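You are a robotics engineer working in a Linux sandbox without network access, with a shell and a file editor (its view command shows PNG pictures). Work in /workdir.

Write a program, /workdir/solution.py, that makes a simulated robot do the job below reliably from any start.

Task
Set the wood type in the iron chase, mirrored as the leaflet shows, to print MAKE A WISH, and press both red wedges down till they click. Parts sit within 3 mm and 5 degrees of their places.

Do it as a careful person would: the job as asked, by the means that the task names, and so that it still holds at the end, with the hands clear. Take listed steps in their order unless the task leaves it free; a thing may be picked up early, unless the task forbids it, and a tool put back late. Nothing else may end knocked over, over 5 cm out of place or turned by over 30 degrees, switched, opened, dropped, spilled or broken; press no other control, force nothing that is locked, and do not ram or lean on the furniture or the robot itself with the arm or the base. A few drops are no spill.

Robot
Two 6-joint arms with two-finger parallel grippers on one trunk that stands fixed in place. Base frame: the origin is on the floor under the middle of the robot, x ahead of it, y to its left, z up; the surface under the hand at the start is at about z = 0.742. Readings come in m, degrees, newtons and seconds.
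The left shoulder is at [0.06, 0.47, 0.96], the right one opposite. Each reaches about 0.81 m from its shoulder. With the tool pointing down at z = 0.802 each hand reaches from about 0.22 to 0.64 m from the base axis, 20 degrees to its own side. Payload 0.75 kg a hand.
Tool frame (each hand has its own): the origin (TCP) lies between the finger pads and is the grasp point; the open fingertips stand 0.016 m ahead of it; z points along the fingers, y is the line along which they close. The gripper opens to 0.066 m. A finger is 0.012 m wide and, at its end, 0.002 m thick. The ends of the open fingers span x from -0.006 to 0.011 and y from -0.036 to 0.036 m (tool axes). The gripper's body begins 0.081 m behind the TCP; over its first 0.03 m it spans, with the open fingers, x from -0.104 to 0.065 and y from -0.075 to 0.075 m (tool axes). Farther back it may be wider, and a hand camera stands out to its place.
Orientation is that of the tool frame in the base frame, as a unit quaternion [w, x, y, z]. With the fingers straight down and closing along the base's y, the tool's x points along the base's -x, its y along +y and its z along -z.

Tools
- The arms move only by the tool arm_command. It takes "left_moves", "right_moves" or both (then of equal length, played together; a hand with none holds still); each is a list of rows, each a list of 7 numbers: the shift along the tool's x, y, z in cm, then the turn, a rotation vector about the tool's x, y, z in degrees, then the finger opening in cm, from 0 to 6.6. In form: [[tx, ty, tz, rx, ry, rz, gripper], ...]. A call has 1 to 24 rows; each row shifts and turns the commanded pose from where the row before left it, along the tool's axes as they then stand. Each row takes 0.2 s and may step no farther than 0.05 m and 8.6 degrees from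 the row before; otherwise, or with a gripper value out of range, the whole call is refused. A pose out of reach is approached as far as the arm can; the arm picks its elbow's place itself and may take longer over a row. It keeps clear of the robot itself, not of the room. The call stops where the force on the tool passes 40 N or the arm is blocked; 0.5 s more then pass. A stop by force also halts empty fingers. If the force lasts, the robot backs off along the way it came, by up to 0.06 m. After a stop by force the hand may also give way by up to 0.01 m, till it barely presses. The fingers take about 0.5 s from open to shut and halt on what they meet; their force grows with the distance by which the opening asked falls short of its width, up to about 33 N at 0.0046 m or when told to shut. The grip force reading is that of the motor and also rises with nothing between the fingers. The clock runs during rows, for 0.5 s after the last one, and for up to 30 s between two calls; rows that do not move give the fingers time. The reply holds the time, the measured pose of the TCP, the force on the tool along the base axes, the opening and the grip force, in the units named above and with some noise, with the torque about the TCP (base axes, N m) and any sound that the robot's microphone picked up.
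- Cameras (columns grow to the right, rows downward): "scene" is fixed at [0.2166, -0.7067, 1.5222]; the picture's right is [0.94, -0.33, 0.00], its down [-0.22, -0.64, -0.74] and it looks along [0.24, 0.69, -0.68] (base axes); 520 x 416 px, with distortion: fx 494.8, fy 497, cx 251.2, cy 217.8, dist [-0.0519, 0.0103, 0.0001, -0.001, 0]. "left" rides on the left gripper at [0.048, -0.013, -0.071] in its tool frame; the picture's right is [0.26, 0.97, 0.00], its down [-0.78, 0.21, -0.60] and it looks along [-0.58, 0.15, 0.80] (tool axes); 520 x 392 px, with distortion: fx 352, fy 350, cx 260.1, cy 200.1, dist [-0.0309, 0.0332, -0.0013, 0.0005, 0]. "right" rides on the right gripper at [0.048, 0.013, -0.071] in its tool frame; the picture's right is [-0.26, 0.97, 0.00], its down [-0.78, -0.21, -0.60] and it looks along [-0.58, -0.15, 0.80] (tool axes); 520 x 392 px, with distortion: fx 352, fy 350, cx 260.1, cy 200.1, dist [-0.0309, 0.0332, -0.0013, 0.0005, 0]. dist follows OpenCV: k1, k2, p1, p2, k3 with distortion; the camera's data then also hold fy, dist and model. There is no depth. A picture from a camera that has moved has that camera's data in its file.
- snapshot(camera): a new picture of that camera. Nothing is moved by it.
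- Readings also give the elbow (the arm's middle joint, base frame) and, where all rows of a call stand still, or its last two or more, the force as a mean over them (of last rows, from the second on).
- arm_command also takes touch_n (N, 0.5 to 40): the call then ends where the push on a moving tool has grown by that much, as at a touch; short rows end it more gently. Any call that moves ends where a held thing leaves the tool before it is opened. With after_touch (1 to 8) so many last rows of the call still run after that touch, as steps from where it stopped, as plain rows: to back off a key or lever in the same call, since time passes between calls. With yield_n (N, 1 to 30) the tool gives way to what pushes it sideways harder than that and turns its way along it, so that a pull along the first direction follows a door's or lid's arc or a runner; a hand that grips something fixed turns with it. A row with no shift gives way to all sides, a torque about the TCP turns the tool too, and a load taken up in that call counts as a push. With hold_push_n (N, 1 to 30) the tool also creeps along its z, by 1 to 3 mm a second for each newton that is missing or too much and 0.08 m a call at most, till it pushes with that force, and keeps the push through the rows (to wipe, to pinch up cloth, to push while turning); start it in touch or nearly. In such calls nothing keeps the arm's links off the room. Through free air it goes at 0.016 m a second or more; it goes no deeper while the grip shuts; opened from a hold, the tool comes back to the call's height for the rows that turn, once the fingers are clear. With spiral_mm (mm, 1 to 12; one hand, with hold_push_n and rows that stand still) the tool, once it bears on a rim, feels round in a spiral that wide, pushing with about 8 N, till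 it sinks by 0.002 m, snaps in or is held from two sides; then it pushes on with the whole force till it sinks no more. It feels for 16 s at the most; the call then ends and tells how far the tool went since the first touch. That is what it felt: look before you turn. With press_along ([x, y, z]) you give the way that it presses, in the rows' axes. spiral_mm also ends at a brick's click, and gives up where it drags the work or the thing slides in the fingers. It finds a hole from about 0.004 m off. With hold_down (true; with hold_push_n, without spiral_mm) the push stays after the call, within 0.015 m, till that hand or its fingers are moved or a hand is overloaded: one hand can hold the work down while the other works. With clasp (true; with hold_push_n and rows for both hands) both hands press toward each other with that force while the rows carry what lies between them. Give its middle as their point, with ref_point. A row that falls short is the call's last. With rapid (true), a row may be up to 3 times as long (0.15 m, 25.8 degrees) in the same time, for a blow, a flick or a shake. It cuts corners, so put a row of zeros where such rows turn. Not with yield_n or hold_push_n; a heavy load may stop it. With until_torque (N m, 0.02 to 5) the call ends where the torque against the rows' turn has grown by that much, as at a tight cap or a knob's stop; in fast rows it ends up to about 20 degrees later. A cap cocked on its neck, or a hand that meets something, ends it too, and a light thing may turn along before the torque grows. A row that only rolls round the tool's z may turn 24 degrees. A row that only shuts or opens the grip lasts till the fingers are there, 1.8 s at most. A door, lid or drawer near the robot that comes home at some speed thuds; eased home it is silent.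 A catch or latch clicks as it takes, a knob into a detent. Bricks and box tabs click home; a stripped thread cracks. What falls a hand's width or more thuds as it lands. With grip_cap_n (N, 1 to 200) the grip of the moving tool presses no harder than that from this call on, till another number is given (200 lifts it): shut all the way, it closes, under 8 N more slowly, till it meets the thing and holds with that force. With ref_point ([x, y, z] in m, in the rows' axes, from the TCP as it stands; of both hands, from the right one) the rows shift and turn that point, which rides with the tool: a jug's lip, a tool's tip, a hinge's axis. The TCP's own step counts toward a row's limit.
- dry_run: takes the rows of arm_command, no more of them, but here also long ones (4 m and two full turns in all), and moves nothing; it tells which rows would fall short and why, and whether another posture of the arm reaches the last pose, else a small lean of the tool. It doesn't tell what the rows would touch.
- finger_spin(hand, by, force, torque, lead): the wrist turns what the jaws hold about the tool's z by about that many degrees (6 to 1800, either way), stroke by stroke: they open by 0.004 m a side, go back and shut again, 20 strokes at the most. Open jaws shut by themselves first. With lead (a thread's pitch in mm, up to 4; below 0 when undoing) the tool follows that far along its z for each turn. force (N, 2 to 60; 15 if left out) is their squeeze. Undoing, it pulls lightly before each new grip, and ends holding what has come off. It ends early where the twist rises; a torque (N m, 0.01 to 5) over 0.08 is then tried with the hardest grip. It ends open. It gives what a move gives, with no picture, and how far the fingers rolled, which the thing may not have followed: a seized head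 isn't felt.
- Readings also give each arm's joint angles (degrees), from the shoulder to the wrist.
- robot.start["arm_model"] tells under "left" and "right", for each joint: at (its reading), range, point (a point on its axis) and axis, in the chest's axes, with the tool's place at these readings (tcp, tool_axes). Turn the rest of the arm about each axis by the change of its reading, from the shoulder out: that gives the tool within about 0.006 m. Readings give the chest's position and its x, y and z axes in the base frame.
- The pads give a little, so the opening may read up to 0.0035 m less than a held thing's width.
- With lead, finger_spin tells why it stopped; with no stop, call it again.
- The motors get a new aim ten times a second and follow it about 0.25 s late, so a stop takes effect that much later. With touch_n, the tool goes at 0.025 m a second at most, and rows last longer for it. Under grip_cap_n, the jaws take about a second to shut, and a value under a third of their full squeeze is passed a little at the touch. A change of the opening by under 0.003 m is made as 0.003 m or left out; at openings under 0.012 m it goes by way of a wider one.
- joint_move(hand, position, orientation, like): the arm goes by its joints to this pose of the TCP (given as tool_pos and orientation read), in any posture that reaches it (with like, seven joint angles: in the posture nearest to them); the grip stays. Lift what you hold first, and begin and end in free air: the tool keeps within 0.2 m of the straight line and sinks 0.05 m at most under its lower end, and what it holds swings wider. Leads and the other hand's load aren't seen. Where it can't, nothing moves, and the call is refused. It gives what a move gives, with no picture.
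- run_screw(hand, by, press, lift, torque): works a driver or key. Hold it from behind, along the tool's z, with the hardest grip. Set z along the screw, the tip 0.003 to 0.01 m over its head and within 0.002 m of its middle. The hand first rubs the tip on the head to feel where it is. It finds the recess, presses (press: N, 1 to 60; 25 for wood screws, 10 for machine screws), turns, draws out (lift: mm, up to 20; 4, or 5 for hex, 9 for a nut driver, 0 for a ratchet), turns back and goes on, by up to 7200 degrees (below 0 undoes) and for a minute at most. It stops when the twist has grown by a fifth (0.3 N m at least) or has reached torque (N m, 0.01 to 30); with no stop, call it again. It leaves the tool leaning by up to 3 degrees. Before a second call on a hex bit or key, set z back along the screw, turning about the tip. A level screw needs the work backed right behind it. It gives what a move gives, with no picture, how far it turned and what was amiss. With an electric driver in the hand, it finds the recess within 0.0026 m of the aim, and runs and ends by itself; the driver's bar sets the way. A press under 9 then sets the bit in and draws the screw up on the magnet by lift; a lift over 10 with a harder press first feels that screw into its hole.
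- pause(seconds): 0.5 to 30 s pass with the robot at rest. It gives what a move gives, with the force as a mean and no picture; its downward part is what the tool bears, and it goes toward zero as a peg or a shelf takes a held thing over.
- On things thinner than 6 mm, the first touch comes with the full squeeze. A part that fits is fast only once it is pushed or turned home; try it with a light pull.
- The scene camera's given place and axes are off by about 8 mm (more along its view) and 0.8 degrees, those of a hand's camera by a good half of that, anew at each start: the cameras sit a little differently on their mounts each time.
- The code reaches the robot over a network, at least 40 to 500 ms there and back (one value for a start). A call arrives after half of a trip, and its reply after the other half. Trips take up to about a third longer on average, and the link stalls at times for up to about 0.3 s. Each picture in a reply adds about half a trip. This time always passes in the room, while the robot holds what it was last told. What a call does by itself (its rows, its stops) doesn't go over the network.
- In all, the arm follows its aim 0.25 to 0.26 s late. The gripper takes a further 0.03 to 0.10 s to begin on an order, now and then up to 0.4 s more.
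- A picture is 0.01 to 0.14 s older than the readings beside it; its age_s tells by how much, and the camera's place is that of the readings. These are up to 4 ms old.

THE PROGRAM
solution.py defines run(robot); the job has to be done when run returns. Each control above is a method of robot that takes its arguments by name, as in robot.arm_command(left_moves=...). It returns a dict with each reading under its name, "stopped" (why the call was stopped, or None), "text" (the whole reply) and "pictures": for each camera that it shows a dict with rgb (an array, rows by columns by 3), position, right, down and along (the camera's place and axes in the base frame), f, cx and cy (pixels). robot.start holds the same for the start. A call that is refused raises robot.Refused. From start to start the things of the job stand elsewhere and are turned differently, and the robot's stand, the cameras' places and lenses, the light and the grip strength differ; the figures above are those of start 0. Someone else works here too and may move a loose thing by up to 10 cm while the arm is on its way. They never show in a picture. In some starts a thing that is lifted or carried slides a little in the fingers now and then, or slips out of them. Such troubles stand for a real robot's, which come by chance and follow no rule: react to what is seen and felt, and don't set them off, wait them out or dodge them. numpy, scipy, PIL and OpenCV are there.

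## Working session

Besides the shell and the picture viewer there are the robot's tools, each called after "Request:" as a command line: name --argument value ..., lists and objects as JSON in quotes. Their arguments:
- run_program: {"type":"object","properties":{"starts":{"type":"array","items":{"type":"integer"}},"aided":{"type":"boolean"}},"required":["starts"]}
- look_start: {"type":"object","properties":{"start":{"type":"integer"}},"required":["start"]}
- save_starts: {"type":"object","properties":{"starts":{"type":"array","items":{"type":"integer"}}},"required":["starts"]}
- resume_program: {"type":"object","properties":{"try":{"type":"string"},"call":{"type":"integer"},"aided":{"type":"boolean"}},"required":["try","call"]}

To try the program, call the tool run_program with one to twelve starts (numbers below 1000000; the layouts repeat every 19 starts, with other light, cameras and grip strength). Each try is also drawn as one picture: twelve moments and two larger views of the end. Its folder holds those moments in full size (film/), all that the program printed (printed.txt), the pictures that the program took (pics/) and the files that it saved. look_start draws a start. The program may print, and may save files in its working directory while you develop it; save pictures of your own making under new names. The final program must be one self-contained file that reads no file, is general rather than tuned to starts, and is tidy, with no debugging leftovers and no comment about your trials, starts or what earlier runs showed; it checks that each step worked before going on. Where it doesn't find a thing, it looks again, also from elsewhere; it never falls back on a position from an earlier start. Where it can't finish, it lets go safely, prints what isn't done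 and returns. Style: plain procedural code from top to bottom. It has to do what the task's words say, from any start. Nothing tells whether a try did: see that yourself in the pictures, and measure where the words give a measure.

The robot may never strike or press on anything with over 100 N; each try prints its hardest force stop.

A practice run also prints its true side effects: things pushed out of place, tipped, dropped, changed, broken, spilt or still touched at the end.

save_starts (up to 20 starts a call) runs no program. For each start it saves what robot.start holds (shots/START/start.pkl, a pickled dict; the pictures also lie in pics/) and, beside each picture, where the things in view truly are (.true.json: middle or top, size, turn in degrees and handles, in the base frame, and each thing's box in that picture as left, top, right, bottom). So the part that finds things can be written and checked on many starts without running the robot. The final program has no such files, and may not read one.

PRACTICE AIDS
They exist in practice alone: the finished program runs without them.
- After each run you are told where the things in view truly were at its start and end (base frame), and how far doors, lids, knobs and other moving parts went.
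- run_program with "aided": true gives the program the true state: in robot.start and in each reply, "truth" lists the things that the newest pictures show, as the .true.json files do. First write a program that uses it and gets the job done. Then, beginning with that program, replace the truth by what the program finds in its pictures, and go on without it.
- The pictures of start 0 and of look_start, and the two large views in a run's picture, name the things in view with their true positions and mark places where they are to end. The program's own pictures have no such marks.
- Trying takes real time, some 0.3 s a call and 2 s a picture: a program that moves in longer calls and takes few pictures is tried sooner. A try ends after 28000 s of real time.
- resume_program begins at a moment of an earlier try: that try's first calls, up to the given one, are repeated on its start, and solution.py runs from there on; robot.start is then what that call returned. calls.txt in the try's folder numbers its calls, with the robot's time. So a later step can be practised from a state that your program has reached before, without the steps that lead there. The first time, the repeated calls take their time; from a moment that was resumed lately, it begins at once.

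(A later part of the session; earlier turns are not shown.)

```bash
cd /workdir && cat src/30_*.py src/40_*.py src/50_*.py
```

```text
# ---------------------------------------------------------------- pictures

def project(view, points):
    """Pixels of points that are given in the camera's axes."""
    depth = np.maximum(points[..., 2], 0.005)
    x, y = points[..., 0] / depth, points[..., 1] / depth
    k1, k2, p1, p2, k3 = view['dist']
    r = np.minimum(x * x + y * y, 1.5)
    radial = 1 + r * (k1 + r * (k2 + r * k3))
    return np.stack([view['f'] * (x * radial + 2 * p1 * x * y + p2 * (r + 2 * x * x)) + view['cx'],
                     view['fy'] * (y * radial + p1 * (r + 2 * y * y) + 2 * p2 * x * y) + view['cy']], -1)


def pixels_of(view, points):
    return project(view, apply(inverse(view['pose']), points))


def rays(view, pixels):
    lens = np.array([[view['f'], 0, view['cx']], [0, view['fy'], view['cy']], [0, 0, 1]])
    flat = cv2.undistortPoints(np.array(pixels, float).reshape(-1, 1, 2), lens, np.array(view['dist'], float))
    return np.c_[flat.reshape(-1, 2), np.ones(len(flat))]


def on_level(camera, directions, height):
    along = directions @ camera[:3, :3].T
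    return camera[:3, 3] + along * ((height - camera[2, 3]) / np.minimum(along[:, 2], -1e-3))[:, None]


def place_view(arm, view):
    view['tool'] = tool_at(arm, view['q'])
    view['pose'] = view['tool'] @ arm['mount']


def look(arm):
    """A new picture from the arm's camera, with the camera's true pose."""
    view = dict(arm['robot'].snapshot(camera=arm['side'])['pictures'][arm['side']])
    view.update(q=arm['q'], width=arm['width'], side=arm['side'])
    keep('view', {k: x for k, x in view.items() if k != 'rgb'})
    place_view(arm, view)
    return view


# ---------------------------------------------------------------- calibration on the mat's grid

GRID, FINE_GRID = 0.05, 0.01


def grid_pixels(view):
    """Points on the thin bright lines of the green mat: pixels, normals and strengths."""
    smooth = cv2.medianBlur(view['rgb'], 9).astype(np.float32)
    green = (smooth[..., 1] > 1.17 * smooth[..., 0]) & (smooth[..., 1] > smooth[..., 2]) & (smooth[..., 1] > 40)
    green = cv2.erode(green.astype(np.uint8), np.ones((9, 9)), borderValue=0) > 0
    bright = cv2.GaussianBlur(np.log(view['rgb'].sum(2, dtype=np.float32) + 20), (0, 0), 1.3)
    gy, gx = np.gradient(bright)
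    gxy, gxx = np.gradient(gx)
    gyy = np.gradient(gy, axis=0)
    mean, split = (gxx + gyy) / 2, np.hypot((gxx - gyy) / 2, gxy)
    across = 0.5 * np.arctan2(2 * gxy, gxx - gyy) + np.pi / 2
    nx, ny, strength = np.cos(across), np.sin(across), split - mean
    step = (gx * nx + gy * ny) / np.maximum(strength, 1e-9)
    ridge = (green & (strength > 0.003) & (mean + split > -0.3 * strength)
             & (np.maximum(np.abs(step * nx), np.abs(step * ny)) < 0.55))
    rows, columns = np.nonzero(ridge)
    normals = np.c_[nx[ridge], ny[ridge]]
    return np.c_[columns, rows] + step[ridge, None] * normals, normals, strength[ridge]


def least_squares(residuals, size, weigh, rounds):
    """Reweighted Gauss-Newton from zero: the solution, its residuals, weights and Jacobian."""
    x = np.zeros(size)
    for _ in range(rounds):
        r = residuals(x)
        jacobian = np.stack([(residuals(x + 1e-6 * e) - r) / 1e-6 for e in np.eye(size)], 1)
        w = weigh(r)
        x = x - np.linalg.lstsq(jacobian * np.sqrt(w)[:, None], r * np.sqrt(w), rcond=None)[0]
    return x, residuals(x), w, jacobian


def pose_on_grid(view):
    """The camera's pose that the grid shows (up to whole squares) and its covariance, or None."""
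    pixels, normals, strength = grid_pixels(view)
    if len(pixels) < 500:
        return None
    camera = view['pose']
    ray, ray_along, ray_across = (rays(view, pixels + d) for d in (0, normals[:, ::-1] * [-1, 1], normals))
    spots = on_level(camera, ray, MAT)
    run = np.abs(on_level(camera, ray_along, MAT) - spots)
    keep = (run[:, :2].min(1) < 0.27 * run.max(1)) & (np.linalg.norm(spots - camera[:3, 3], axis=1) < 0.5)
    keep &= np.arange(len(keep)) % (keep.sum() // 4000 + 1) == 0
    ray, ray_along, ray_across, strength = ray[keep], ray_along[keep], ray_across[keep], strength[keep]
    axis = np.argmin(run[keep, :2], 1)
    if min((axis == 0).sum(), (axis == 1).sum()) < 150:
        return None
    every = np.arange(len(axis))

    def coordinate(pose, directions=ray):
        return on_level(pose, directions, MAT)[every, axis]

    planes = np.cross(ray, ray_along)
    planes /= np.linalg.norm(planes, axis=1)[:, None]
    spin = least_squares(lambda v: (planes @ nudge(camera, np.r_[0, 0, 0, v])[:3, :3].T)[every, 1 - axis],
                         3, lambda r: strength / (1 + (r / 0.03) ** 2), 10)[0]
    camera = nudge(camera, np.r_[0, 0, 0, spin])
    heights = np.arange(-25, 26) * MM
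    phases = np.array([[(strength ** 2 * np.exp(2j * np.pi * coordinate(lifted(camera, h)) / GRID))[axis == a].sum()
                        for a in (0, 1)] for h in heights])
    best = np.argmax(np.abs(phases).sum(1))
    camera = shift(*(-np.angle(phases[best]) * GRID / (2 * np.pi)), heights[best]) @ camera
    for period, slack, power in ((GRID, 6, 2), (GRID, 3, 2), (GRID, 1.5, 2), (FINE_GRID, 1, 1), (FINE_GRID, 0.5, 1)):
        lines = np.round(coordinate(camera) / period) * period
        pixel = np.abs(coordinate(camera, ray_across) - coordinate(camera)) + 1e-5
        v, r, w, jacobian = least_squares(lambda v: (coordinate(nudge(camera, v)) - lines) / pixel, 6,
                                          lambda r: strength ** power / (1 + (r / slack) ** 2) ** 2, 6)
        camera = nudge(camera, v)
        if abs(camera[2, 3] - view['pose'][2, 3]) > 0.03 or apart(camera, view['pose'])[1] > 12:
            return None
    if np.average(np.abs(r) < 0.7, weights=strength) < 0.7:
        return None
    camera[:2, 3] -= np.round((camera[:2, 3] - view['pose'][:2, 3]) / GRID) * GRID
    information = jacobian.T @ (jacobian * w[:, None]) / w.sum() * len(r) / 10
    return camera, np.linalg.inv(information) + np.diag(spread(0.2 * MM, 0.04) ** 2)


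CALIBRATION_SPREAD = np.r_[np.radians([1.5, 1.5, 1.5, 3.5, 3.5, 3.5]), 0.03, 0.03, 0.006,
                           np.radians([0.4, 0.4]), spread(0.005, 0.6)]


def set_calibration(arm, x):
    arm['offsets'] = np.degrees(x[:6])
    arm['base'] = shift(*arm['shoulder']) @ twist(np.r_[x[6:11], 0]) @ shift(*-arm['shoulder'])
    arm['mount'] = twist(x[11:]) @ arm['given mount']


def calibrate(arm):
    """Fits the joints' zeros, the arm's foot and the camera's seat to poses seen on the grid."""
    sightings = arm['sightings']

    def residuals(x):
        set_calibration(arm, x)
        errors = [weight @ change(tool_at(arm, q) @ arm['mount'], seen) for q, seen, weight in sightings]
        return np.concatenate(errors + [x / CALIBRATION_SPREAD])

    def weigh(r):
        misfit = (r[:6 * len(sightings)].reshape(-1, 6) ** 2).mean(1)
        return np.r_[np.repeat(1 / (1 + misfit / max(4, 3 * np.median(misfit))), 6), np.ones(len(CALIBRATION_SPREAD))]

    set_calibration(arm, least_squares(residuals, len(CALIBRATION_SPREAD), weigh, 6)[0])




# ---------------------------------------------------------------- shapes (mm)

def mirrored(half):
    return half + [(-x, y) for x, y in half[::-1] if x]


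def doubled(half):
    return half + [(-x, -y) for x, y in half]


def ring(radii, middle):
    angles = np.arange(len(radii)) * 2 * np.pi / len(radii)
    return list(zip(-np.sin(angles) * radii, np.cos(angles) * radii + middle))


def rectangle(x, y, middle=0.0):
    return [(x / 2, middle - y / 2), (x / 2, middle + y / 2), (-x / 2, middle + y / 2), (-x / 2, middle - y / 2)]


# Outlines run counter-clockwise, holes clockwise.
GLYPHS = {
    'M': [mirrored([(3, -15), (8.6, 2.8), (8.6, -15), (14.5, -15), (14.5, 15), (6.5, 15), (0, -5.5)])],
    'A': [mirrored([(4, -10), (5.6, -15), (11.5, -15), (3, 15)]), [(-2.7, -5), (0, 4.9), (2.7, -5)]],
    'K': [[(11, -15), (11, 15), (5, 15), (5, 0.7), (-4.1, 15), (-11, 15), (-2.9, 2), (-11, -15), (-4.3, -15),
           (1.4, -3.5), (5, -5.4), (5, -15)]],
    'E': [[(9, -15), (9, 15), (-9, 15), (-9, 9.5), (3, 9.5), (3, 3), (-5.1, 3), (-5.1, -2.4), (3, -2.4),
           (3, -9.5), (-9, -9.5), (-9, -15)]],
    'star': [ring(np.array([16.2, 6.7] * 5), -1.3)],
    'W': [mirrored([(0, 3.4), (4.1, -15), (10, -15), (16.5, 15), (10.5, 15), (6.7, -2.3), (2.7, 15)])],
    'I': [rectangle(6, 30)],
    'S': [doubled([(-4.6, 5.9), (-3.2, 8.8), (0, 9.3), (2.5, 8.8), (3.1, 6.2), (-8.8, -3.8), (-9.9, -7.8),
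                   (-7.6, -11.7), (-3.5, -14.2), (0, -14.8), (3.9, -14.3), (7.4, -12.5), (9.5, -8.4)])],
    'H': [doubled([(4.5, -2.7), (4.5, -15), (10.5, -15), (10.5, 15), (4.5, 15), (4.5, 2.7)])],
    '!': [mirrored([(1.9, -5.4), (3.6, 15)]), ring(np.full(10, 3.6), -11.4)],
}
WIDTHS = {'M': 33, 'A': 27, 'K': 26, 'E': 22, 'spacer': 13, 'star': 36, 'W': 37, 'I': 12, 'S': 24, 'H': 25, '!': 14}
SIZES = {kind: np.array([width, 34, 21]) * MM for kind, width in WIDTHS.items()}
SIZES.update(wedge=np.array([16, 33, 30]) * MM, chase=np.array([193.4, 120, 16]) * MM,
             tray=np.array([330, 210, 16]) * MM)
RELIEF = 2 * MM
TRAY_FLOOR = 10 * MM
WEDGE_PROFILE = mirrored([(5, -15), (8, -5), (8, 15)])
STRIPE = rectangle(180, 3.2, -58.4)
LIGHT, TINT, CREASE = range(3)              # an edge is a drop in lightness, in tint, or any change of lightness


def sides(outline, height):
    """Start, end and outward normal of each side of an outline."""
    starts = np.c_[np.array(outline) * MM, np.full(len(outline), height)]
    ends = np.roll(starts, -1, 0)
    normals = np.cross(ends - starts, UP)
    return zip(starts, ends, normals / np.linalg.norm(normals, axis=1)[:, None])


def edge(start, end, darker, first, second, layer):
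    """Points along an edge. It shows where both first and second face the camera."""
    length = np.linalg.norm(end - start)
    count = int(length / (1.5 * MM + length / 100)) + 1
    points = start + np.outer((np.arange(count) + 0.5) / count, end - start)
    return np.c_[points, np.tile(np.r_[darker, first, second, layer], (count, 1))]


def creases(outline, height):
    """The edges of a convex prism, once for each of the two faces that meet there."""
    walls, lift = list(sides(outline, -height / 2)), UP * height
    for (start, end, normal), before in zip(walls, walls[-1:] + walls):
        for a, b, one, other in ((start, end, normal, -UP), (start + lift, end + lift, normal, UP),
                                 (start, start + lift, normal, before[2])):
            for face, neighbour in ((one, other), (other, one)):
                out = neighbour - face * (neighbour @ face)
                yield a, b, out / np.linalg.norm(out), face, neighbour


def turned(edges, pose):
    rows = np.array(edges)
    rows[:, :12] = (rows[:, :12].reshape(-1, 3) @ pose[:3, :3].T).reshape(-1, 12)
    return rows


@functools.cache
def edges_of(kind, up):
    """The edges that show on a thing whose axis `up` points upward."""
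    if kind == 'wedge top':
        rows = edges_of('wedge', up)
        return rows[rows[:, 2] > SIZES['wedge'][2] / 2 - MM]
    x, y, z = SIZES[kind]
    if kind == 'wedge':
        body, up = list(creases(WEDGE_PROFILE, y)), up @ turn('x', 90)[:3, :3]
        rows = [edge(a, b, out, face, -other, TINT) for a, b, out, face, other in body]
        rows += [edge(a, b, out, face, other, CREASE) for a, b, out, face, other in body if (face - other) @ up > 0.6]
        return turned(np.concatenate(rows), turn('x', 90))
    body = creases(rectangle(x / MM, y / MM), z)
    if kind in WIDTHS:
        rows = [edge(a, b, out, face, face, LIGHT) for a, b, out, face, _ in body if face @ up > 0.9]
    else:
        rows = [edge(a, b, out, face, -other, TINT) for a, b, out, face, other in body]
    for outline in GLYPHS.get(kind, []):
        rows += [edge(a, b, -out, UP, out, LIGHT) for a, b, out in sides(outline, z / 2)]
        rows += [edge(a, b, -out, UP, -out, LIGHT) for a, b, out in sides(outline, z / 2 + RELIEF)]
    if kind == 'chase':
        rows += [edge(a, b, out, UP, UP, LIGHT) for a, b, out in sides(STRIPE, z / 2)]
    return np.concatenate(rows)


def top_axis(pose):
    """Which of a thing's own axes points upward."""
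    k = np.argmax(np.abs(pose[2, :3]))
    return tuple(np.eye(3)[k] * np.sign(pose[2, k]))


def twins(kind):
    """The turns after which a thing looks the same."""
    axes = 'zxy' if kind == 'spacer' else 'z' if kind in ('H', 'I', 'S', 'wedge', 'tray') else ''
    return [np.eye(4)] + [turn(axis, 180) for axis in axes]


def finger_points(opening, sign, depths):
    """Corners of a finger's cross-sections, so far behind its tip, in the tool's axes."""
    return np.array([(x, sign * (opening / 2 + y), FINGERTIP - d) for d in depths
                     for x in (-2.5 * MM - 0.16 * d, 7.5 * MM + 0.25 * d) for y in (0, 1.5 * MM + 0.37 * d)])


# ---------------------------------------------------------------- finding things

def layers_of(view):
    """Lightness and tint (green below zero, red above); not a number where the fingers hide the room."""
    if 'layers' not in view:
        r, g, b = cv2.split(cv2.GaussianBlur(view['rgb'].astype(np.float32), (0, 0), 0.7))
        layers = cv2.merge([np.log(r + g + 50), (2 * r - 3.5 * g + 1.3 * b) / (r + g + b + 60)])
        hidden = np.zeros(r.shape, np.uint8)
        for sign in (-1, 1):
            root = [(x, sign * (view['width'] / 2 + y), z) for x in (-0.015, 0.01, 0.034)
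                    for y in (0, 0.015, 0.03) for z in (-0.038, -0.05, -0.065)]
            for piece in (finger_points(view['width'], sign, (0, 0.02, 0.04, 0.056)), np.array(root)):
                pixels = np.clip(pixels_of(view, apply(view['tool'], piece)), -3000, 3000)
                cv2.fillConvexPoly(hidden, cv2.convexHull(pixels.astype(np.int32)), 1)
        layers[cv2.dilate(hidden, np.ones((7, 7))) > 0] = np.nan
        view['layers'] = layers
    return view['layers']


def sample(image, pixels):
    return cv2.remap(image, pixels.astype(np.float32), None, cv2.INTER_LINEAR, borderValue=(np.nan,) * 4)


def slopes_from_above(views, surface, layer, floor):
    """The edges that the views agree on, over a grid of points."""
    total, weight = np.zeros(surface.shape[:2] + (2,)), 0.15
    for view in views:
        local = apply(inverse(view['pose']), surface)
        flat = np.maximum(sample(layers_of(view), project(view, local))[..., layer], floor)
        flat = cv2.GaussianBlur(flat, (3, 3), 0.7)
        slope = np.stack(np.gradient(flat)[::-1], -1)
        slope /= np.linalg.norm(slope, axis=-1, keepdims=True) + 0.04
        steep = (view['pose'][2, 3] - surface[..., 2:]) / np.linalg.norm(local, axis=-1, keepdims=True)
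        seen = np.isfinite(slope.sum(-1, keepdims=True)) * (local[..., 2:] > 0.02) * np.clip(steep, 0, 1) ** 2
        total, weight = total + np.nan_to_num(slope) * seen, weight + seen
    return (total / weight).astype(np.float32)


def seen_from_above(kind, pose):
    edges = turned(edges_of(kind, top_axis(pose)), pose)
    return edges[(edges[:, 8] > 0.5) & (edges[:, 9:12] @ [0.11, 0.07, 1] > 0)]


def matches(slopes, step, kind, rest, count):
    """The best cells and headings for a thing's outline, seen from above."""
    edges = seen_from_above(kind, rest)
    edges = edges[edges[:, 12] == edges[0, 12]]
    half = int(np.hypot(edges[:, 0], edges[:, 1]).max() / step) + 2
    best, angles = np.zeros(slopes.shape[:2], np.float32), np.zeros(slopes.shape[:2])
    padded = cv2.copyMakeBorder(slopes, half, half, half, half, cv2.BORDER_CONSTANT)
    span = 360 if kind in ('M', 'A', 'K', 'E', 'star', 'W', '!') and rest[2, 2] > 0.5 else 180
    for angle in np.arange(0, span, 90 / max(half, 17)):
        rows = turned(edges, turn('z', angle))
        template = np.zeros((2 * half + 1, 2 * half + 1, 2), np.float32)
        columns, lines = np.round(rows[:, :2].T / step).astype(int) + half
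        np.add.at(template, (lines, columns), -rows[:, 3:5] / len(rows))
        score = cv2.matchTemplate(padded, template, cv2.TM_CCORR)
        angles[score > best] = angle
        best = np.maximum(best, score)
    peaks = np.argwhere((best == cv2.dilate(best, np.ones((half, half)))) & (best > 0.12))
    peaks = sorted(peaks, key=lambda p: -best[tuple(p)])[:count]
    return [(tuple(p), angles[tuple(p)]) for p in peaks]


ACROSS = np.arange(-12, 12.1, 0.5)          # pixels


def edge_contrast(view, edges, pose):
    """The edges in sight, their pixels and normals, how the layer drops across them and the tint beside."""
    toward = apply(inverse(pose), view['pose'][None, :3, 3]) - edges[:, :3]
    toward /= np.linalg.norm(toward, axis=1)[:, None]
    edges = edges[((edges[:, 6:9] * toward).sum(1) > 0.05) & ((edges[:, 9:12] * toward).sum(1) > 0)]
    pixels, ahead, aside = (pixels_of(view, apply(pose, edges[:, :3] + d * 1e-4))
                            for d in (0, np.cross(edges[:, 3:6], edges[:, 6:9]), edges[:, 3:6]))
    normals = (ahead - pixels)[:, ::-1] * [-1, 1]
    normals *= (np.sign((normals * (aside - pixels)).sum(1)) / (np.linalg.norm(normals, axis=1) + 1e-12))[:, None]
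    profiles = np.zeros((0, len(ACROSS), 2))
    if len(edges):
        profiles = sample(layers_of(view), pixels[:, None] + normals[:, None] * ACROSS[:, None])
    drop = -2 * np.gradient(profiles[np.arange(len(edges)), :, (edges[:, 12] == TINT) * 1], axis=1)
    drop = np.where(edges[:, 12:] == CREASE, np.abs(drop), drop)
    seen = np.isfinite(drop[:, np.abs(ACROSS) <= 2].sum(1))
    tint = profiles[:, np.searchsorted(ACROSS, -1.5), TINT]
    return edges[seen], pixels[seen], normals[seen], np.nan_to_num(drop[seen]), tint[seen]


def plainness(views, kind, pose):
    """The share of a block's upper face that is bare wood of one shade."""
    up = np.array(top_axis(pose))
    ticks = np.stack(np.meshgrid(*[np.linspace(-0.33, 0.33, 5)] * 3), -1).reshape(-1, 3)
    points = apply(pose, np.unique(np.where(up != 0, up / 2, ticks), axis=0) * SIZES[kind])
    marks = []
    for view in views:
        layers = sample(layers_of(view), pixels_of(view, points)[None])[0]
        layers = layers[np.isfinite(layers[:, LIGHT])]
        if len(layers) > 10:
            even = layers[:, LIGHT] > np.percentile(layers[:, LIGHT], 85) - 0.15
            marks.append(np.mean(even & (np.abs(layers[:, TINT] + 0.08) < 0.22)))
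    return np.mean(marks) if marks else 0.0


def support(views, kind, pose):
    """How well the pictures bear out a pose on all its sides (0 to 1), and how many outlines' worth they show."""
    edges = edges_of(kind, top_axis(pose))
    low, high = (0.12, 3) if 'wedge' in kind else (-0.3, 0.17) if kind in WIDTHS else (-3, 3)
    sums, counts = np.zeros(6), np.zeros(6)
    for view in views:
        seen, _, _, drop, tint = edge_contrast(view, edges, pose)
        marks = np.clip(drop[:, np.abs(ACROSS) <= 0.5].mean(1), 0, None) * (tint > low) * (tint < high)
        marks /= drop[:, np.abs(ACROSS) <= 3].max(1, initial=0) + 0.02
        side = np.argmax(np.c_[seen[:, 3:6], -seen[:, 3:6]], 1)
        sums, counts = sums + np.bincount(side, marks, 6), counts + np.bincount(side, minlength=6)
    whole = len(seen_from_above(kind, pose))
    mean = sums.sum() / max(counts.sum(), 0.6 * whole)
    worst = ((sums + 3 * mean) / (counts + 3)).min()
    bare = kind in WIDTHS and (kind == 'spacer' or pose[2, 2] < 0.7)
    return (0.7 * mean + 0.3 * worst) * (plainness(views, kind, pose) if bare else 1.0), counts.sum() / whole


def fit(views, kind, pose, freedom, windows=(4, 4, 3, 2, 1.5, 1.5)):
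    """Moves a thing's edges onto those in the pictures. The columns of freedom are its likely nudges."""
    edges, x = edges_of(kind, top_axis(pose)), np.zeros(freedom.shape[1])
    for window in windows:
        now = nudge(pose, freedom @ x)
        nearby = np.array([nudge(pose, freedom @ (x + 1e-3 * e)) for e in np.eye(len(x))])
        system, wanted = [np.eye(len(x))], [-x]
        for view in views:
            seen, pixels, normals, drop, _ = edge_contrast(view, edges, now)
            pull = np.clip(drop, 0, None) ** 2 * np.exp(-0.5 * (ACROSS / window) ** 2)
            offset = pull @ ACROSS / (pull.sum(1) + 1e-9)
            strength = np.sqrt(pull.max(1, initial=0))
            weight = strength / (strength + 0.03) / np.sqrt(1 + (2 * offset / window) ** 2)
            motion = ((pixels_of(view, apply(nearby, seen[:, :3])) - pixels) * normals).sum(-1) / 1e-3
            system.append(motion.T * weight[:, None])
            wanted.append(offset * weight)
        x = x + np.linalg.lstsq(np.concatenate(system), np.concatenate(wanted), rcond=None)[0]
    return nudge(pose, freedom @ x)


def best_fit(views, kind, guesses, freedom):
    """The pose that the pictures bear out best, with its support and coverage. The first guess is favoured."""
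    best = guesses[0], *support(views, kind, guesses[0])
    for guess in guesses:
        for windows in ((3, 2, 1.5, 1.5), (9, 7, 5, 3, 2, 1.5, 1.5)):
            pose = fit(views, kind, guess, freedom, windows)
            score, coverage = support(views, kind, pose)
            if score > best[1] + (0 if guess is guesses[0] else 0.08):
                best = pose, score, coverage
        if best[1] > 0.6:
            break
    return best


def on_ground(shift_mm, turn_degrees, rise_mm=0.0, tilt_degrees=0.0):
    return np.diag(np.r_[np.array([shift_mm, shift_mm, rise_mm]) * MM,
                         np.radians([tilt_degrees, tilt_degrees, turn_degrees])])
```

```bash
cd /workdir && cat src/55_*.py src/60_*.py src/70_*.py
```

```text
UPRIGHT = np.eye(4)
RESTS = [UPRIGHT, turn('y', 90), turn('x', 90), turn('x', 180), turn('y', -90), turn('x', -90)]


def half_height(kind, pose):
    """From a thing's middle down to its lowest corner."""
    face_down = kind in GLYPHS and pose[2, 2] < -0.9
    return np.abs(pose[2, :3]) @ SIZES[kind] / 2 + RELIEF * face_down


def corners(kind, pose, border=0.0):
    signs = np.array([(x, y, z) for x in (-1, 1) for y in (-1, 1) for z in (-1, 1)])
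    return apply(pose, signs * (SIZES[kind] / 2 + border))


def inside(kind, pose, points, border=0.0):
    return (np.abs(apply(inverse(pose), points)) < SIZES[kind] / 2 + border).all(-1)


def ground_under(scene, places):
    """Height of the mat, or of the tray's floor, under these places."""
    if 'tray' not in scene:
        return np.full(places.shape[:-1], MAT)
    return MAT + TRAY_FLOOR * inside('tray', scene['tray'], places, np.array([-4 * MM, -4 * MM, 1]))


def views_of(views, place, border=0):
    """The pictures that show a place from not too far."""
    def shows(view):
        x, y = pixels_of(view, place[None])[0]
        height, width = view['rgb'].shape[:2]
        return (border < x < width - border and border < y < height - border
                and 0.04 < apply(inverse(view['pose']), place[None])[0, 2] < 0.45)
    return [view for view in views if shows(view)]


def candidates(scene, views, shapes, low, high, count):
    """What the pictures suggest between two corners, for shapes given as (kind, rest); the best first."""
    found, slopes = [], {}
    for kind, rest in shapes:
        large, layer = kind in ('chase', 'tray'), LIGHT if kind in WIDTHS else TINT
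        step, half = 4 * MM if large else 1.4 * MM, half_height(kind, rest)
        x, y = np.meshgrid(*(np.arange(a, b, step) for a, b in zip(low, high)))
        surface = np.stack([x, y, np.full(x.shape, MAT)], -1)
        surface[..., 2] = ground_under(scene, surface) + 2 * half + MM * (layer == LIGHT)
        if (layer, half) not in slopes:
            slopes[layer, half] = slopes_from_above(views, surface, layer, 0.1 if kind == 'wedge' else -9)
        for cell, angle in matches(slopes[layer, half], step, kind, rest, count):
            place = np.r_[surface[cell][:2], ground_under(scene, surface[cell][None])[0] + half]
            near = views_of(views, place)
            for extra in {'wedge': (0, 90, 180, 270), 'chase': (0, 180)}.get(kind, (0,)):
                pose = fit(near, kind, shift(*place) @ turn('z', angle + extra) @ rest,
                           on_ground(4, 5, 0 if large else 0.7))
                found.append({'kind': kind, 'pose': pose, 'support': support(near, kind, pose)[0]})
    return sorted(found, key=lambda part: -part['support'])


def overlap(one, other):
    def reaches(a, b):
        points = apply(a['pose'], np.r_[np.eye(3), -np.eye(3), [[0, 0, 0]]] * SIZES[a['kind']] * 0.35)
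        return inside(b['kind'], b['pose'], points).any()
    return reaches(one, other) or reaches(other, one)


CONVINCING = 0.45
USUAL_SHAPES = [(kind, UPRIGHT) for kind in WIDTHS] + [('wedge', RESTS[1])]


def recognise(scene, views, place, reach, shapes=USUAL_SHAPES):
    """Renews the loose parts around a place: each spot goes to the shape that explains it best."""
    pool = []
    for part in scene['loose']:
        near = views_of(views, part['pose'][:3, 3])
        pose, score, coverage = part['pose'], 0, 0
        if (np.abs(pose[:2, 3] - place[:2]) < reach).all():
            pose, score, coverage = best_fit(near, part['kind'], [pose], on_ground(2, 4))
            note('    again', part['kind'], round(score, 2), round(coverage, 2), change(part['pose'], pose)[[0, 1, 5]] * [1000, 1000, 57.3])
        if coverage < 0.6:
            pool.append((2, part))
        elif score > CONVINCING - 0.1:
            part['pose'] = pose
            pool.append((score + (0.15 if part['kind'] == 'wedge' else 0.04), part))
    count = 2 if np.max(reach) < 0.1 else 4
    for part in candidates(scene, views, shapes, place[:2] - reach, place[:2] + reach, count):
        if part['support'] > CONVINCING and not any(overlap(part, other) for other in scene['set']):
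            pool.append((part['support'], part))
    scene['loose'] = []
    for _, part in sorted(pool, key=lambda entry: -entry[0]):
        if not any(overlap(part, other) for other in scene['loose']):
            scene['loose'].append(part)


# ---------------------------------------------------------------- room to move

CELL = 2 * MM
MAP_CORNER, MAP_CELLS = np.array([-0.1, -0.9]), (550, 900)
CLUTTER = MAT + 0.068                       # assumed height of whatever lies beyond the work place
STAND = np.array([(x, y, 0.843) for x in (-0.1, 0.18) for y in (-0.6, 0.6)])      # the plate under the arms
TIP = np.array([2.5 * MM, 0, FINGERTIP])    # the middle between the fingertips, in the tool's axes


def height_map(scene, without=None):
    """How high things stand, seen from above, each with a small border."""
    heights = np.full(MAP_CELLS, CLUTTER, np.float32)

    def paint(points, height):
        hull = cv2.convexHull(np.round((points[:, :2] - MAP_CORNER)[:, ::-1] / CELL * 16).astype(np.int32))
        cv2.fillConvexPoly(heights, hull, float(height), shift=4)

    work = np.r_[corners('chase', scene['chase']), corners('tray', scene['tray'])]
    paint(np.array([(x, y) for x in (MAP_CORNER[0], work[:, 0].max() + 0.04)
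                    for y in (work[:, 1].min() - 0.08, work[:, 1].max() + 0.08)]), MAT)
    for part in scene['loose']:
        paint(corners(part['kind'], part['pose'], 0.035), MAT)
    for arm in scene['arms'].values():
        paint(apply(arm['base'], STAND), STAND[0, 2])
    for kind in ('chase', 'tray'):
        paint(corners(kind, scene[kind], MM), MAT + SIZES[kind][2])
    paint(corners('tray', scene['tray'], -9 * MM), MAT + TRAY_FLOOR)
    parts = [(corners(part['kind'], part['pose'], 1.5 * MM), part) for part in scene['loose'] + scene['set']]
    for points, part in sorted(parts, key=lambda pair: pair[0][:, 2].max()):
        if part is not without:
            paint(points, points[:, 2].max())
    return heights


def height_at(heights, points):
    cells = np.round((points[..., :2] - MAP_CORNER) / CELL).astype(int)
    return heights[np.clip(cells[..., 0], 0, MAP_CELLS[0] - 1), np.clip(cells[..., 1], 0, MAP_CELLS[1] - 1)]


def room_under(heights, poses, opening):
    """How far the hand could still sink from these poses; its body counts 7 mm early."""
    depths = np.array([0, 5, 10, 16, 24, 34, 45, 56]) * MM
    fingers = np.concatenate([finger_points(opening, sign, depths) for sign in (-1, 1)])
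    outline = (-0.104, -0.115), (-0.104, -0.081), (0.034, -0.038), (0.05, -0.06), (0.065, -0.081), (0.065, -0.115)
    body = np.array([(x, y, z) for x, z in outline
                     for y in np.linspace(-1, 1, 11) * (0.075 if z < -0.08 else opening / 2 + 0.03)])
    points = apply(poses, np.r_[fingers, body])
    spare = points[..., 2] - height_at(heights, points)
    return np.minimum(spare[..., :len(fingers)].min(-1), spare[..., len(fingers):].min(-1) - 7 * MM)


def height_for(heights, poses, opening, load):
    """How much higher these poses must be to clear everything, with the load's points (tool axes)."""
    spare = room_under(heights, poses, opening).min()
    if load is not None:
        points = apply(poses, load)
        spare = min(spare, (points[..., 2] - height_at(heights, points)).min())
    return 12 * MM - spare


def travel(scene, arm, goal):
    """Goes up, across and down to the goal, as low as is safe."""
    heights = cv2.dilate(height_map(scene), np.ones((9, 9)))
    start, load = tool(arm), None
    if arm['load']:
        ticks = np.stack(np.meshgrid(*[(-0.5, 0, 0.5)] * 3), -1).reshape(-1, 3)
        load = apply(arm['load']['pose'], ticks * SIZES[arm['load']['kind']])
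    ends = np.array([lifted(pose, max(0, height_for(heights, pose, arm['opening'], load))) for pose in (start, goal)])
    for _ in range(4):
        path = np.array([tool_at(arm, q) for q in joint_path(arm, ends, 0.012)])
        across = path[np.argmin(np.linalg.norm(path[:, :3, 3] - ends[0, :3, 3], axis=1)):]
        lack = height_for(heights, across, arm['opening'], load)
        if lack < 4 * MM:
            break
        ends[:, 2, 3] = np.maximum(ends[:, 2, 3], ends[:, 2, 3].min() + lack + 3 * MM)
    if ends[0, 2, 3] - start[2, 3] > 3 * MM:
        move(arm, ends[0], pace=0.02, still=0)
    move(arm, ends[1], pace=0.04 if load is None else 0.03)
    if ends[1, 2, 3] > goal[2, 3]:
        move(arm, goal, pace=0.015)


# ---------------------------------------------------------------- choosing grasps

ROWS = ((0.0285, ('M', 'A', 'K', 'E', 'spacer', 'A', 'wedge')), (-0.0285, ('star', 'W', 'I', 'S', 'H', '!', 'wedge')))
ROW_END = 0.0823                            # from the chase's middle to a channel's end
CHANNEL_DEPTH = 12 * MM
NEVER = 1e3
HANDOVER = np.array([0.32, 0.02])           # where both hands reach best


def slot_pose(scene, row, index):
    middle, kinds = ROWS[row]
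    along = ROW_END - sum(SIZES[kind][0] for kind in kinds[:index]) - SIZES[kinds[index]][0] / 2
    return scene['chase'] @ shift(along, middle, SIZES['chase'][2] / 2 - CHANNEL_DEPTH + SIZES[kinds[index]][2] / 2)


def grasp_at(point, yaw, pitch):
    """The tool's pose in a part's axes, with the fingertips on both sides of the point."""
    return hand_pose(point, yaw, pitch) @ shift(*-TIP)


def setting_grasps(kind):
    """Grasps near the top that leave the fingers clear of the rim and of the last block."""
    width, _, height = SIZES[kind]
    point = (0, 0, height / 2 - 9 * MM) if kind == 'wedge' else (min(0, width / 2 - 9 * MM), 0, height / 2 - 8.5 * MM)
    return np.array([grasp_at(point, yaw, lean * sign) for yaw, sign in ((180, 1), (0, -1))
                     for lean in range(0, 36, 5)])


MOVING_GRASPS = np.array([rest @ grasp_at((0, 0, 0), yaw, pitch) for rest, yaws in
                          ((UPRIGHT, (0, 90, 180, 270)), (turn('x', 90), (0, 180)))
                          for yaw in yaws for pitch in range(-180, 180, 10)])


def gripped_width(kind, grasp):
    return np.abs(grasp[..., :3, 1]) @ SIZES[kind]


def grasp_costs(arm, heights, kind, places, grasps, plays):
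    """What each grasp costs at each place (NEVER where it cannot be), and how wide to open for it."""
    poses = places[:, None] @ grasps
    widths = np.broadcast_to(gripped_width(kind, grasps), poses.shape[:2])
    costs, openings = np.full(widths.shape, NEVER), widths + plays[0]
    lean = np.degrees(np.arccos(np.clip(-poses[..., 2, 2], -1, 1)))
    usable = (lean < 53) & (np.abs(poses[..., 2, 1]) < 0.15)
    spare = np.zeros(widths.shape)
    spare[usable] = np.minimum(margin(arm, poses[usable]), margin(arm, lifted(poses[usable], 0.04)) + 3)
    camera_low = np.clip(-poses[..., 2, 0], 0, 1)
    for width in np.unique(widths.round(3)):
        for rank, play in enumerate(plays):
            chosen = (spare > 0) & (np.abs(widths - width) < 0.6 * MM) & (costs == NEVER)
            chosen[chosen] = room_under(heights, poses[chosen], width + play) > 1.5 * MM
            costs[chosen] = rank * 0.6 + (lean[chosen] / 50) ** 2 + camera_low[chosen] + 4 / (spare[chosen] + 2)
            openings[chosen] = width + play
    for failed in arm['avoid']:
        costs += 2 * ((np.linalg.norm(poses[..., :3, 3] - failed[:3, 3], axis=-1) < 0.06)
                      & (np.einsum('...ij,ij', poses[..., :3, :3], failed[:3, :3]) > 2.85))
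    return costs, openings


def free_spots(scene, heights, near):
    """Level places with room around them where a part can change hands, the nearest first."""
    x, y = np.meshgrid(np.arange(-0.17, 0.06, 0.02), np.arange(-0.44, 0.02, 0.02))
    spots = np.c_[x.ravel(), y.ravel(), np.zeros(x.size)] + scene['chase'][:3, 3]
    spots[:, 2] = ground_under(scene, spots)
    around = np.array([(x, y, 0) for x in np.arange(-6, 7) for y in np.arange(-6, 7) if np.hypot(x, y) < 6.5]) * 6 * MM
    steps = np.abs(height_at(heights, spots[:, None] + around) - spots[:, 2:])
    spots = spots[steps.max(1) < MM]
    chosen = []
    for spot in spots[np.argsort(np.linalg.norm(spots[:, :2] - near, axis=1))]:
        if all(np.linalg.norm(spot - other) > 0.045 for other in chosen):
            chosen.append(spot)
    return chosen[:10]


def resting_places(scene, heights, kind, rests, near):
    return np.array([shift(*spot + UP * half_height(kind, rest)) @ turn('z', yaw) @ rest
                     for spot in free_spots(scene, heights, near)
                     for rest in rests for yaw in range(0, 360, 30)]).reshape(-1, 4, 4)


def plan(scene, part, slot, skew):
    """The first move on the cheapest way of a part to its slot; the closing fingers turn it by skew first."""
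    kind, left, heights = part['kind'], scene['arms']['left'], height_map(scene, without=part)
    start = nudge(part['pose'], np.radians([0, 0, 0, 0, 0, skew]))
    plays = np.array([14, 8]) * MM + abs(skew) * 0.35 * MM
    upright = start[2, 2] > 0.9 or (kind == 'spacer' and start[2, 2] < -0.9)
    places = np.r_[start[None], resting_places(scene, heights, kind, RESTS[:1] if upright else RESTS, HANDOVER)]
    direct = setting_grasps(kind)
    at_slot = grasp_costs(left, np.where(heights < CLUTTER - MM, MAT, heights), kind, slot[None], direct, plays)[0][0]
    direct = np.concatenate([twin @ direct for twin in twins(kind)])
    setting, set_openings = grasp_costs(left, heights, kind, places, direct, plays)
    setting += np.tile(at_slot, len(twins(kind))) + distances(places, slot)[:, None]
    arms = list(scene['arms'].values())
    moving, openings = (np.concatenate(x, 1) for x in
                        zip(*(grasp_costs(arm, heights, kind, places, MOVING_GRASPS, plays) for arm in arms)))
    unsteady = 0.5 * (np.abs(places[:, 2, 2]) < 0.9) + distances(places, start)
    remaining = setting.min(1)
    for _ in range(3):
        onward = moving[1:] + (remaining + unsteady)[1:, None]
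        via = moving + onward.min(0, initial=NEVER) + 2
        remaining = np.minimum(remaining, via.min(1))
    step = {'part': part, 'cost': remaining[0], 'skew': skew, 'final': setting[0].min() <= via[0].min()}
    if step['final'] or remaining[0] >= NEVER:
        k = np.argmin(setting[0])
        return dict(step, arm=left, grasp=direct[k], opening=set_openings[0, k],
                    to=slot @ inverse(twins(kind)[k // len(at_slot)]))
    k = np.argmin(via[0])
    return dict(step, arm=arms[k // len(MOVING_GRASPS)], grasp=MOVING_GRASPS[k % len(MOVING_GRASPS)],
                opening=openings[0, k], to=places[1 + np.argmin(onward[:, k])])


def best_step(scene, kind, slot):
    """The next move that brings a part of this kind nearer to the slot, or None."""
    for skews in ((0,), (-20, 20), (-35, 35)):
        steps = [plan(scene, part, slot, skew) for part in scene['loose'] if part['kind'] == kind for skew in skews]
        steps = [step for step in steps if step['cost'] < NEVER]
        if steps:
            return min(steps, key=lambda step: step['cost'])
    return None


def distances(places, pose):
    return 2 * np.linalg.norm(places[:, :2, 3] - pose[:2, 3], axis=1)


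# ---------------------------------------------------------------- looking around

PARKED = {'left': (0.30, 0.40, 0.95), 'right': (0.30, -0.40, 0.95)}
# Position, yaw, pitch and roll of views that cover each arm's side and turn all of its joints.
TOURS = {
    'left': [((0.42, 0.13, 0.97), 20, 35, 5), ((0.32, 0.02, 0.99), 10, 25, 10), ((0.46, 0.03, 0.96), 50, 40, 10),
             ((0.38, 0.02, 0.97), 90, 25, -15), ((0.53, 0.07, 0.98), 120, 40, 5), ((0.55, 0.29, 0.87), 120, -10, 5),
             ((0.42, 0.34, 0.97), 40, 40, 15), ((0.55, 0.17, 0.94), -10, -10, 5), ((0.42, 0.31, 0.98), -170, 40, 0),
             ((0.47, 0.0, 0.94), 170, 35, 10), ((0.32, 0.15, 0.9), -90, 30, 0)],
    'right': [((0.32, -0.02, 0.91), -30, 40, -5), ((0.52, -0.06, 0.91), -90, 25, 0),
              ((0.31, -0.15, 0.92), -90, 35, 15), ((0.35, -0.27, 0.97), -20, 30, 5),
              ((0.46, -0.32, 0.99), -30, 30, -10), ((0.51, -0.14, 0.92), 30, -10, -5),
              ((0.37, -0.18, 0.88), 90, -10, 5), ((0.27, -0.08, 0.93), 120, 35, -5),
              ((0.35, -0.11, 0.96), 140, 35, -10), ((0.42, -0.04, 0.95), 160, 40, 10),
              ((0.52, -0.03, 0.94), -160, 35, 5), ((0.3, -0.36, 0.99), 100, 25, 0), ((0.4, -0.36, 0.98), 30, 25, 0)]}
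WORK_MIDDLE, WORK_REACH = np.array([0.43, -0.02]), np.array([0.24, 0.46])
SIGHT_LINE = np.array([-0.35, 0, 0.937])    # a line of sight that the fingers leave free, in the tool's axes


def as_read(arm, pose):
    """The true pose at which the readings show this one."""
    return tool_at(arm, backward(arm, pose))


def go(scene, arm, goal):
    if 'tray' in scene:
        travel(scene, arm, goal)
    else:
        move(arm, goal)


def park(scene, arm):
    goal = as_read(arm, hand_pose(PARKED[arm['side']], 0))
    if apart(tool(arm), goal)[0] > 0.02:
        go(scene, arm, goal)


def take_turn(scene, arm):
    """One arm works at a time; the other waits aside."""
    for other in scene['arms'].values():
        if other is not arm:
            park(scene, other)


def tour(scene, arm):
    """Pictures of the arm's whole side; on the first tour they also calibrate it."""
    take_turn(scene, arm)
    set_opening(arm, OPEN)
    views = []
    for stop in TOURS[arm['side']]:
        go(scene, arm, as_read(arm, hand_pose(*stop)))
        views.append(look(arm))
        seen = 'tray' not in scene and pose_on_grid(views[-1])
        if seen:
            arm['sightings'].append((arm['q'], seen[0], np.linalg.inv(np.linalg.cholesky(seen[1]))))
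            calibrate(arm)
    if len(arm['sightings']) < 4:
        raise Trouble("the mat's grid is not to be seen")
    return views


def locate(views, kind):
    found = candidates({}, views, [(kind, UPRIGHT)], WORK_MIDDLE - WORK_REACH - 0.1, WORK_MIDDLE + WORK_REACH + 0.1, 2)
    note(kind, [round(c['support'], 2) for c in found])
    if not found or found[0]['support'] < 0.28:
        raise Trouble(f'the {kind} is not to be seen')
    return found[0]['pose']


def survey(scene):
    """Calibrates both arms in one frame, then finds the chase, the tray and the parts."""
    left, right = scene['arms']['left'], scene['arms']['right']
    left_views = tour(scene, left)
    right['base'] = shift(*np.r_[change(forward(left, left['q']), tool(left))[:2], 0])
    right_views = tour(scene, right)
    for view in left_views + right_views:
        place_view(scene['arms'][view['side']], view)
    tray = locate(right_views, 'tray')
    squares = [shift(x * GRID, y * GRID, 0) for x in (0, -1, 1) for y in (0, -1, 1)]
    note('squares', [round(support(left_views, 'tray', fit(left_views, 'tray', s @ tray, on_ground(0.3, 0.1)))[0], 2) for s in squares])
    square = max(squares, key=lambda square: support(left_views, 'tray', square @ tray)[0])
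    right['base'] = square @ right['base']
    for view in right_views:
        place_view(right, view)
    scene['chase'], scene['tray'] = locate(left_views, 'chase'), square @ tray
    recognise(scene, left_views + right_views, WORK_MIDDLE, WORK_REACH)


def look_at(scene, place, headings, distance, slant):
    """Pictures of a place, looking as nearly along each heading and as far from plumb as an arm can."""
    heights = cv2.dilate(height_map(scene), np.ones((9, 9)))
    choices = []
    for arm in scene['arms'].values():
        options = [(yaw, lean) for yaw in range(0, 360, 15) for lean in range(slant - 20, slant + 11, 10)]
        poses = np.array([hand_pose(place, yaw, 20 - lean) for yaw, lean in options])
        poses = poses @ shift(*-(arm['mount'][:3, 3] + SIGHT_LINE * distance))
        usable = (margin(arm, poses) > 3) & (room_under(heights, poses, OPEN) > 12 * MM)
        off = np.abs((np.array(options)[:, :1] - headings + 180) % 360 - 180) + np.abs(np.array(options)[:, 1:] - slant)
        costs = np.where(usable[:, None], off, NEVER)
        choices.append((costs.min(0).sum(), arm, poses[np.unique(costs.argmin(0))]))
    cost, arm, poses = min(choices, key=lambda choice: choice[0])
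    if cost >= NEVER:
        return []
    take_turn(scene, arm)
    set_opening(arm, OPEN)
    views = []
    for pose in sorted(poses, key=lambda pose: joints_for(arm, pose)[5]):
        travel(scene, arm, pose)
        views.append(look(arm))
    return views


def missing_kinds(scene):
    wanted = [kind for _, kinds in ROWS for kind in kinds]
    known = [part['kind'] for part in scene['loose'] + scene['set']]
    return [kind for kind in dict.fromkeys(wanted) if known.count(kind) < wanted.count(kind)]


def recognise_all(scene, views, place, reach):
    """Recognises the parts, and looks for those that are then missing in every way that they can lie."""
    recognise(scene, views, place, reach)
    missing = missing_kinds(scene)
    note('missing', missing)
    if missing:
        recognise(scene, views, place, reach, [(kind, rest) for kind in missing for rest in RESTS])
        note('missing', missing_kinds(scene))


def search_near(scene, place):
    recognise_all(scene, look_at(scene, place, (0, 90, 180, 270), 0.26, 25), place, 0.14)


def search_everywhere(scene):
    views = tour(scene, scene['arms']['right']) + tour(scene, scene['arms']['left'])
    scene['chase'], scene['tray'], scene['loose'] = locate(views, 'chase'), locate(views, 'tray'), []
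    recognise_all(scene, views, WORK_MIDDLE, WORK_REACH)


def check_taper(scene, wedge):
    """Looks at a wedge from both ends to tell which way it tapers."""
    along = np.degrees(np.arctan2(wedge['pose'][1, 1], wedge['pose'][0, 1]))
    views = look_at(scene, wedge['pose'][:3, 3], (along, along + 180), 0.17, 45)
    fits = [best_fit(views, 'wedge', [wedge['pose'] @ flip], on_ground(2, 4, 0.5))
            for flip in (np.eye(4), turn('y', 180))]
    note('taper', [round(f[1], 2) for f in fits])
    pose, score, _ = max(fits, key=lambda entry: entry[1])
    if score > CONVINCING:
        wedge['pose'] = pose
    wedge['checked'] = True
```

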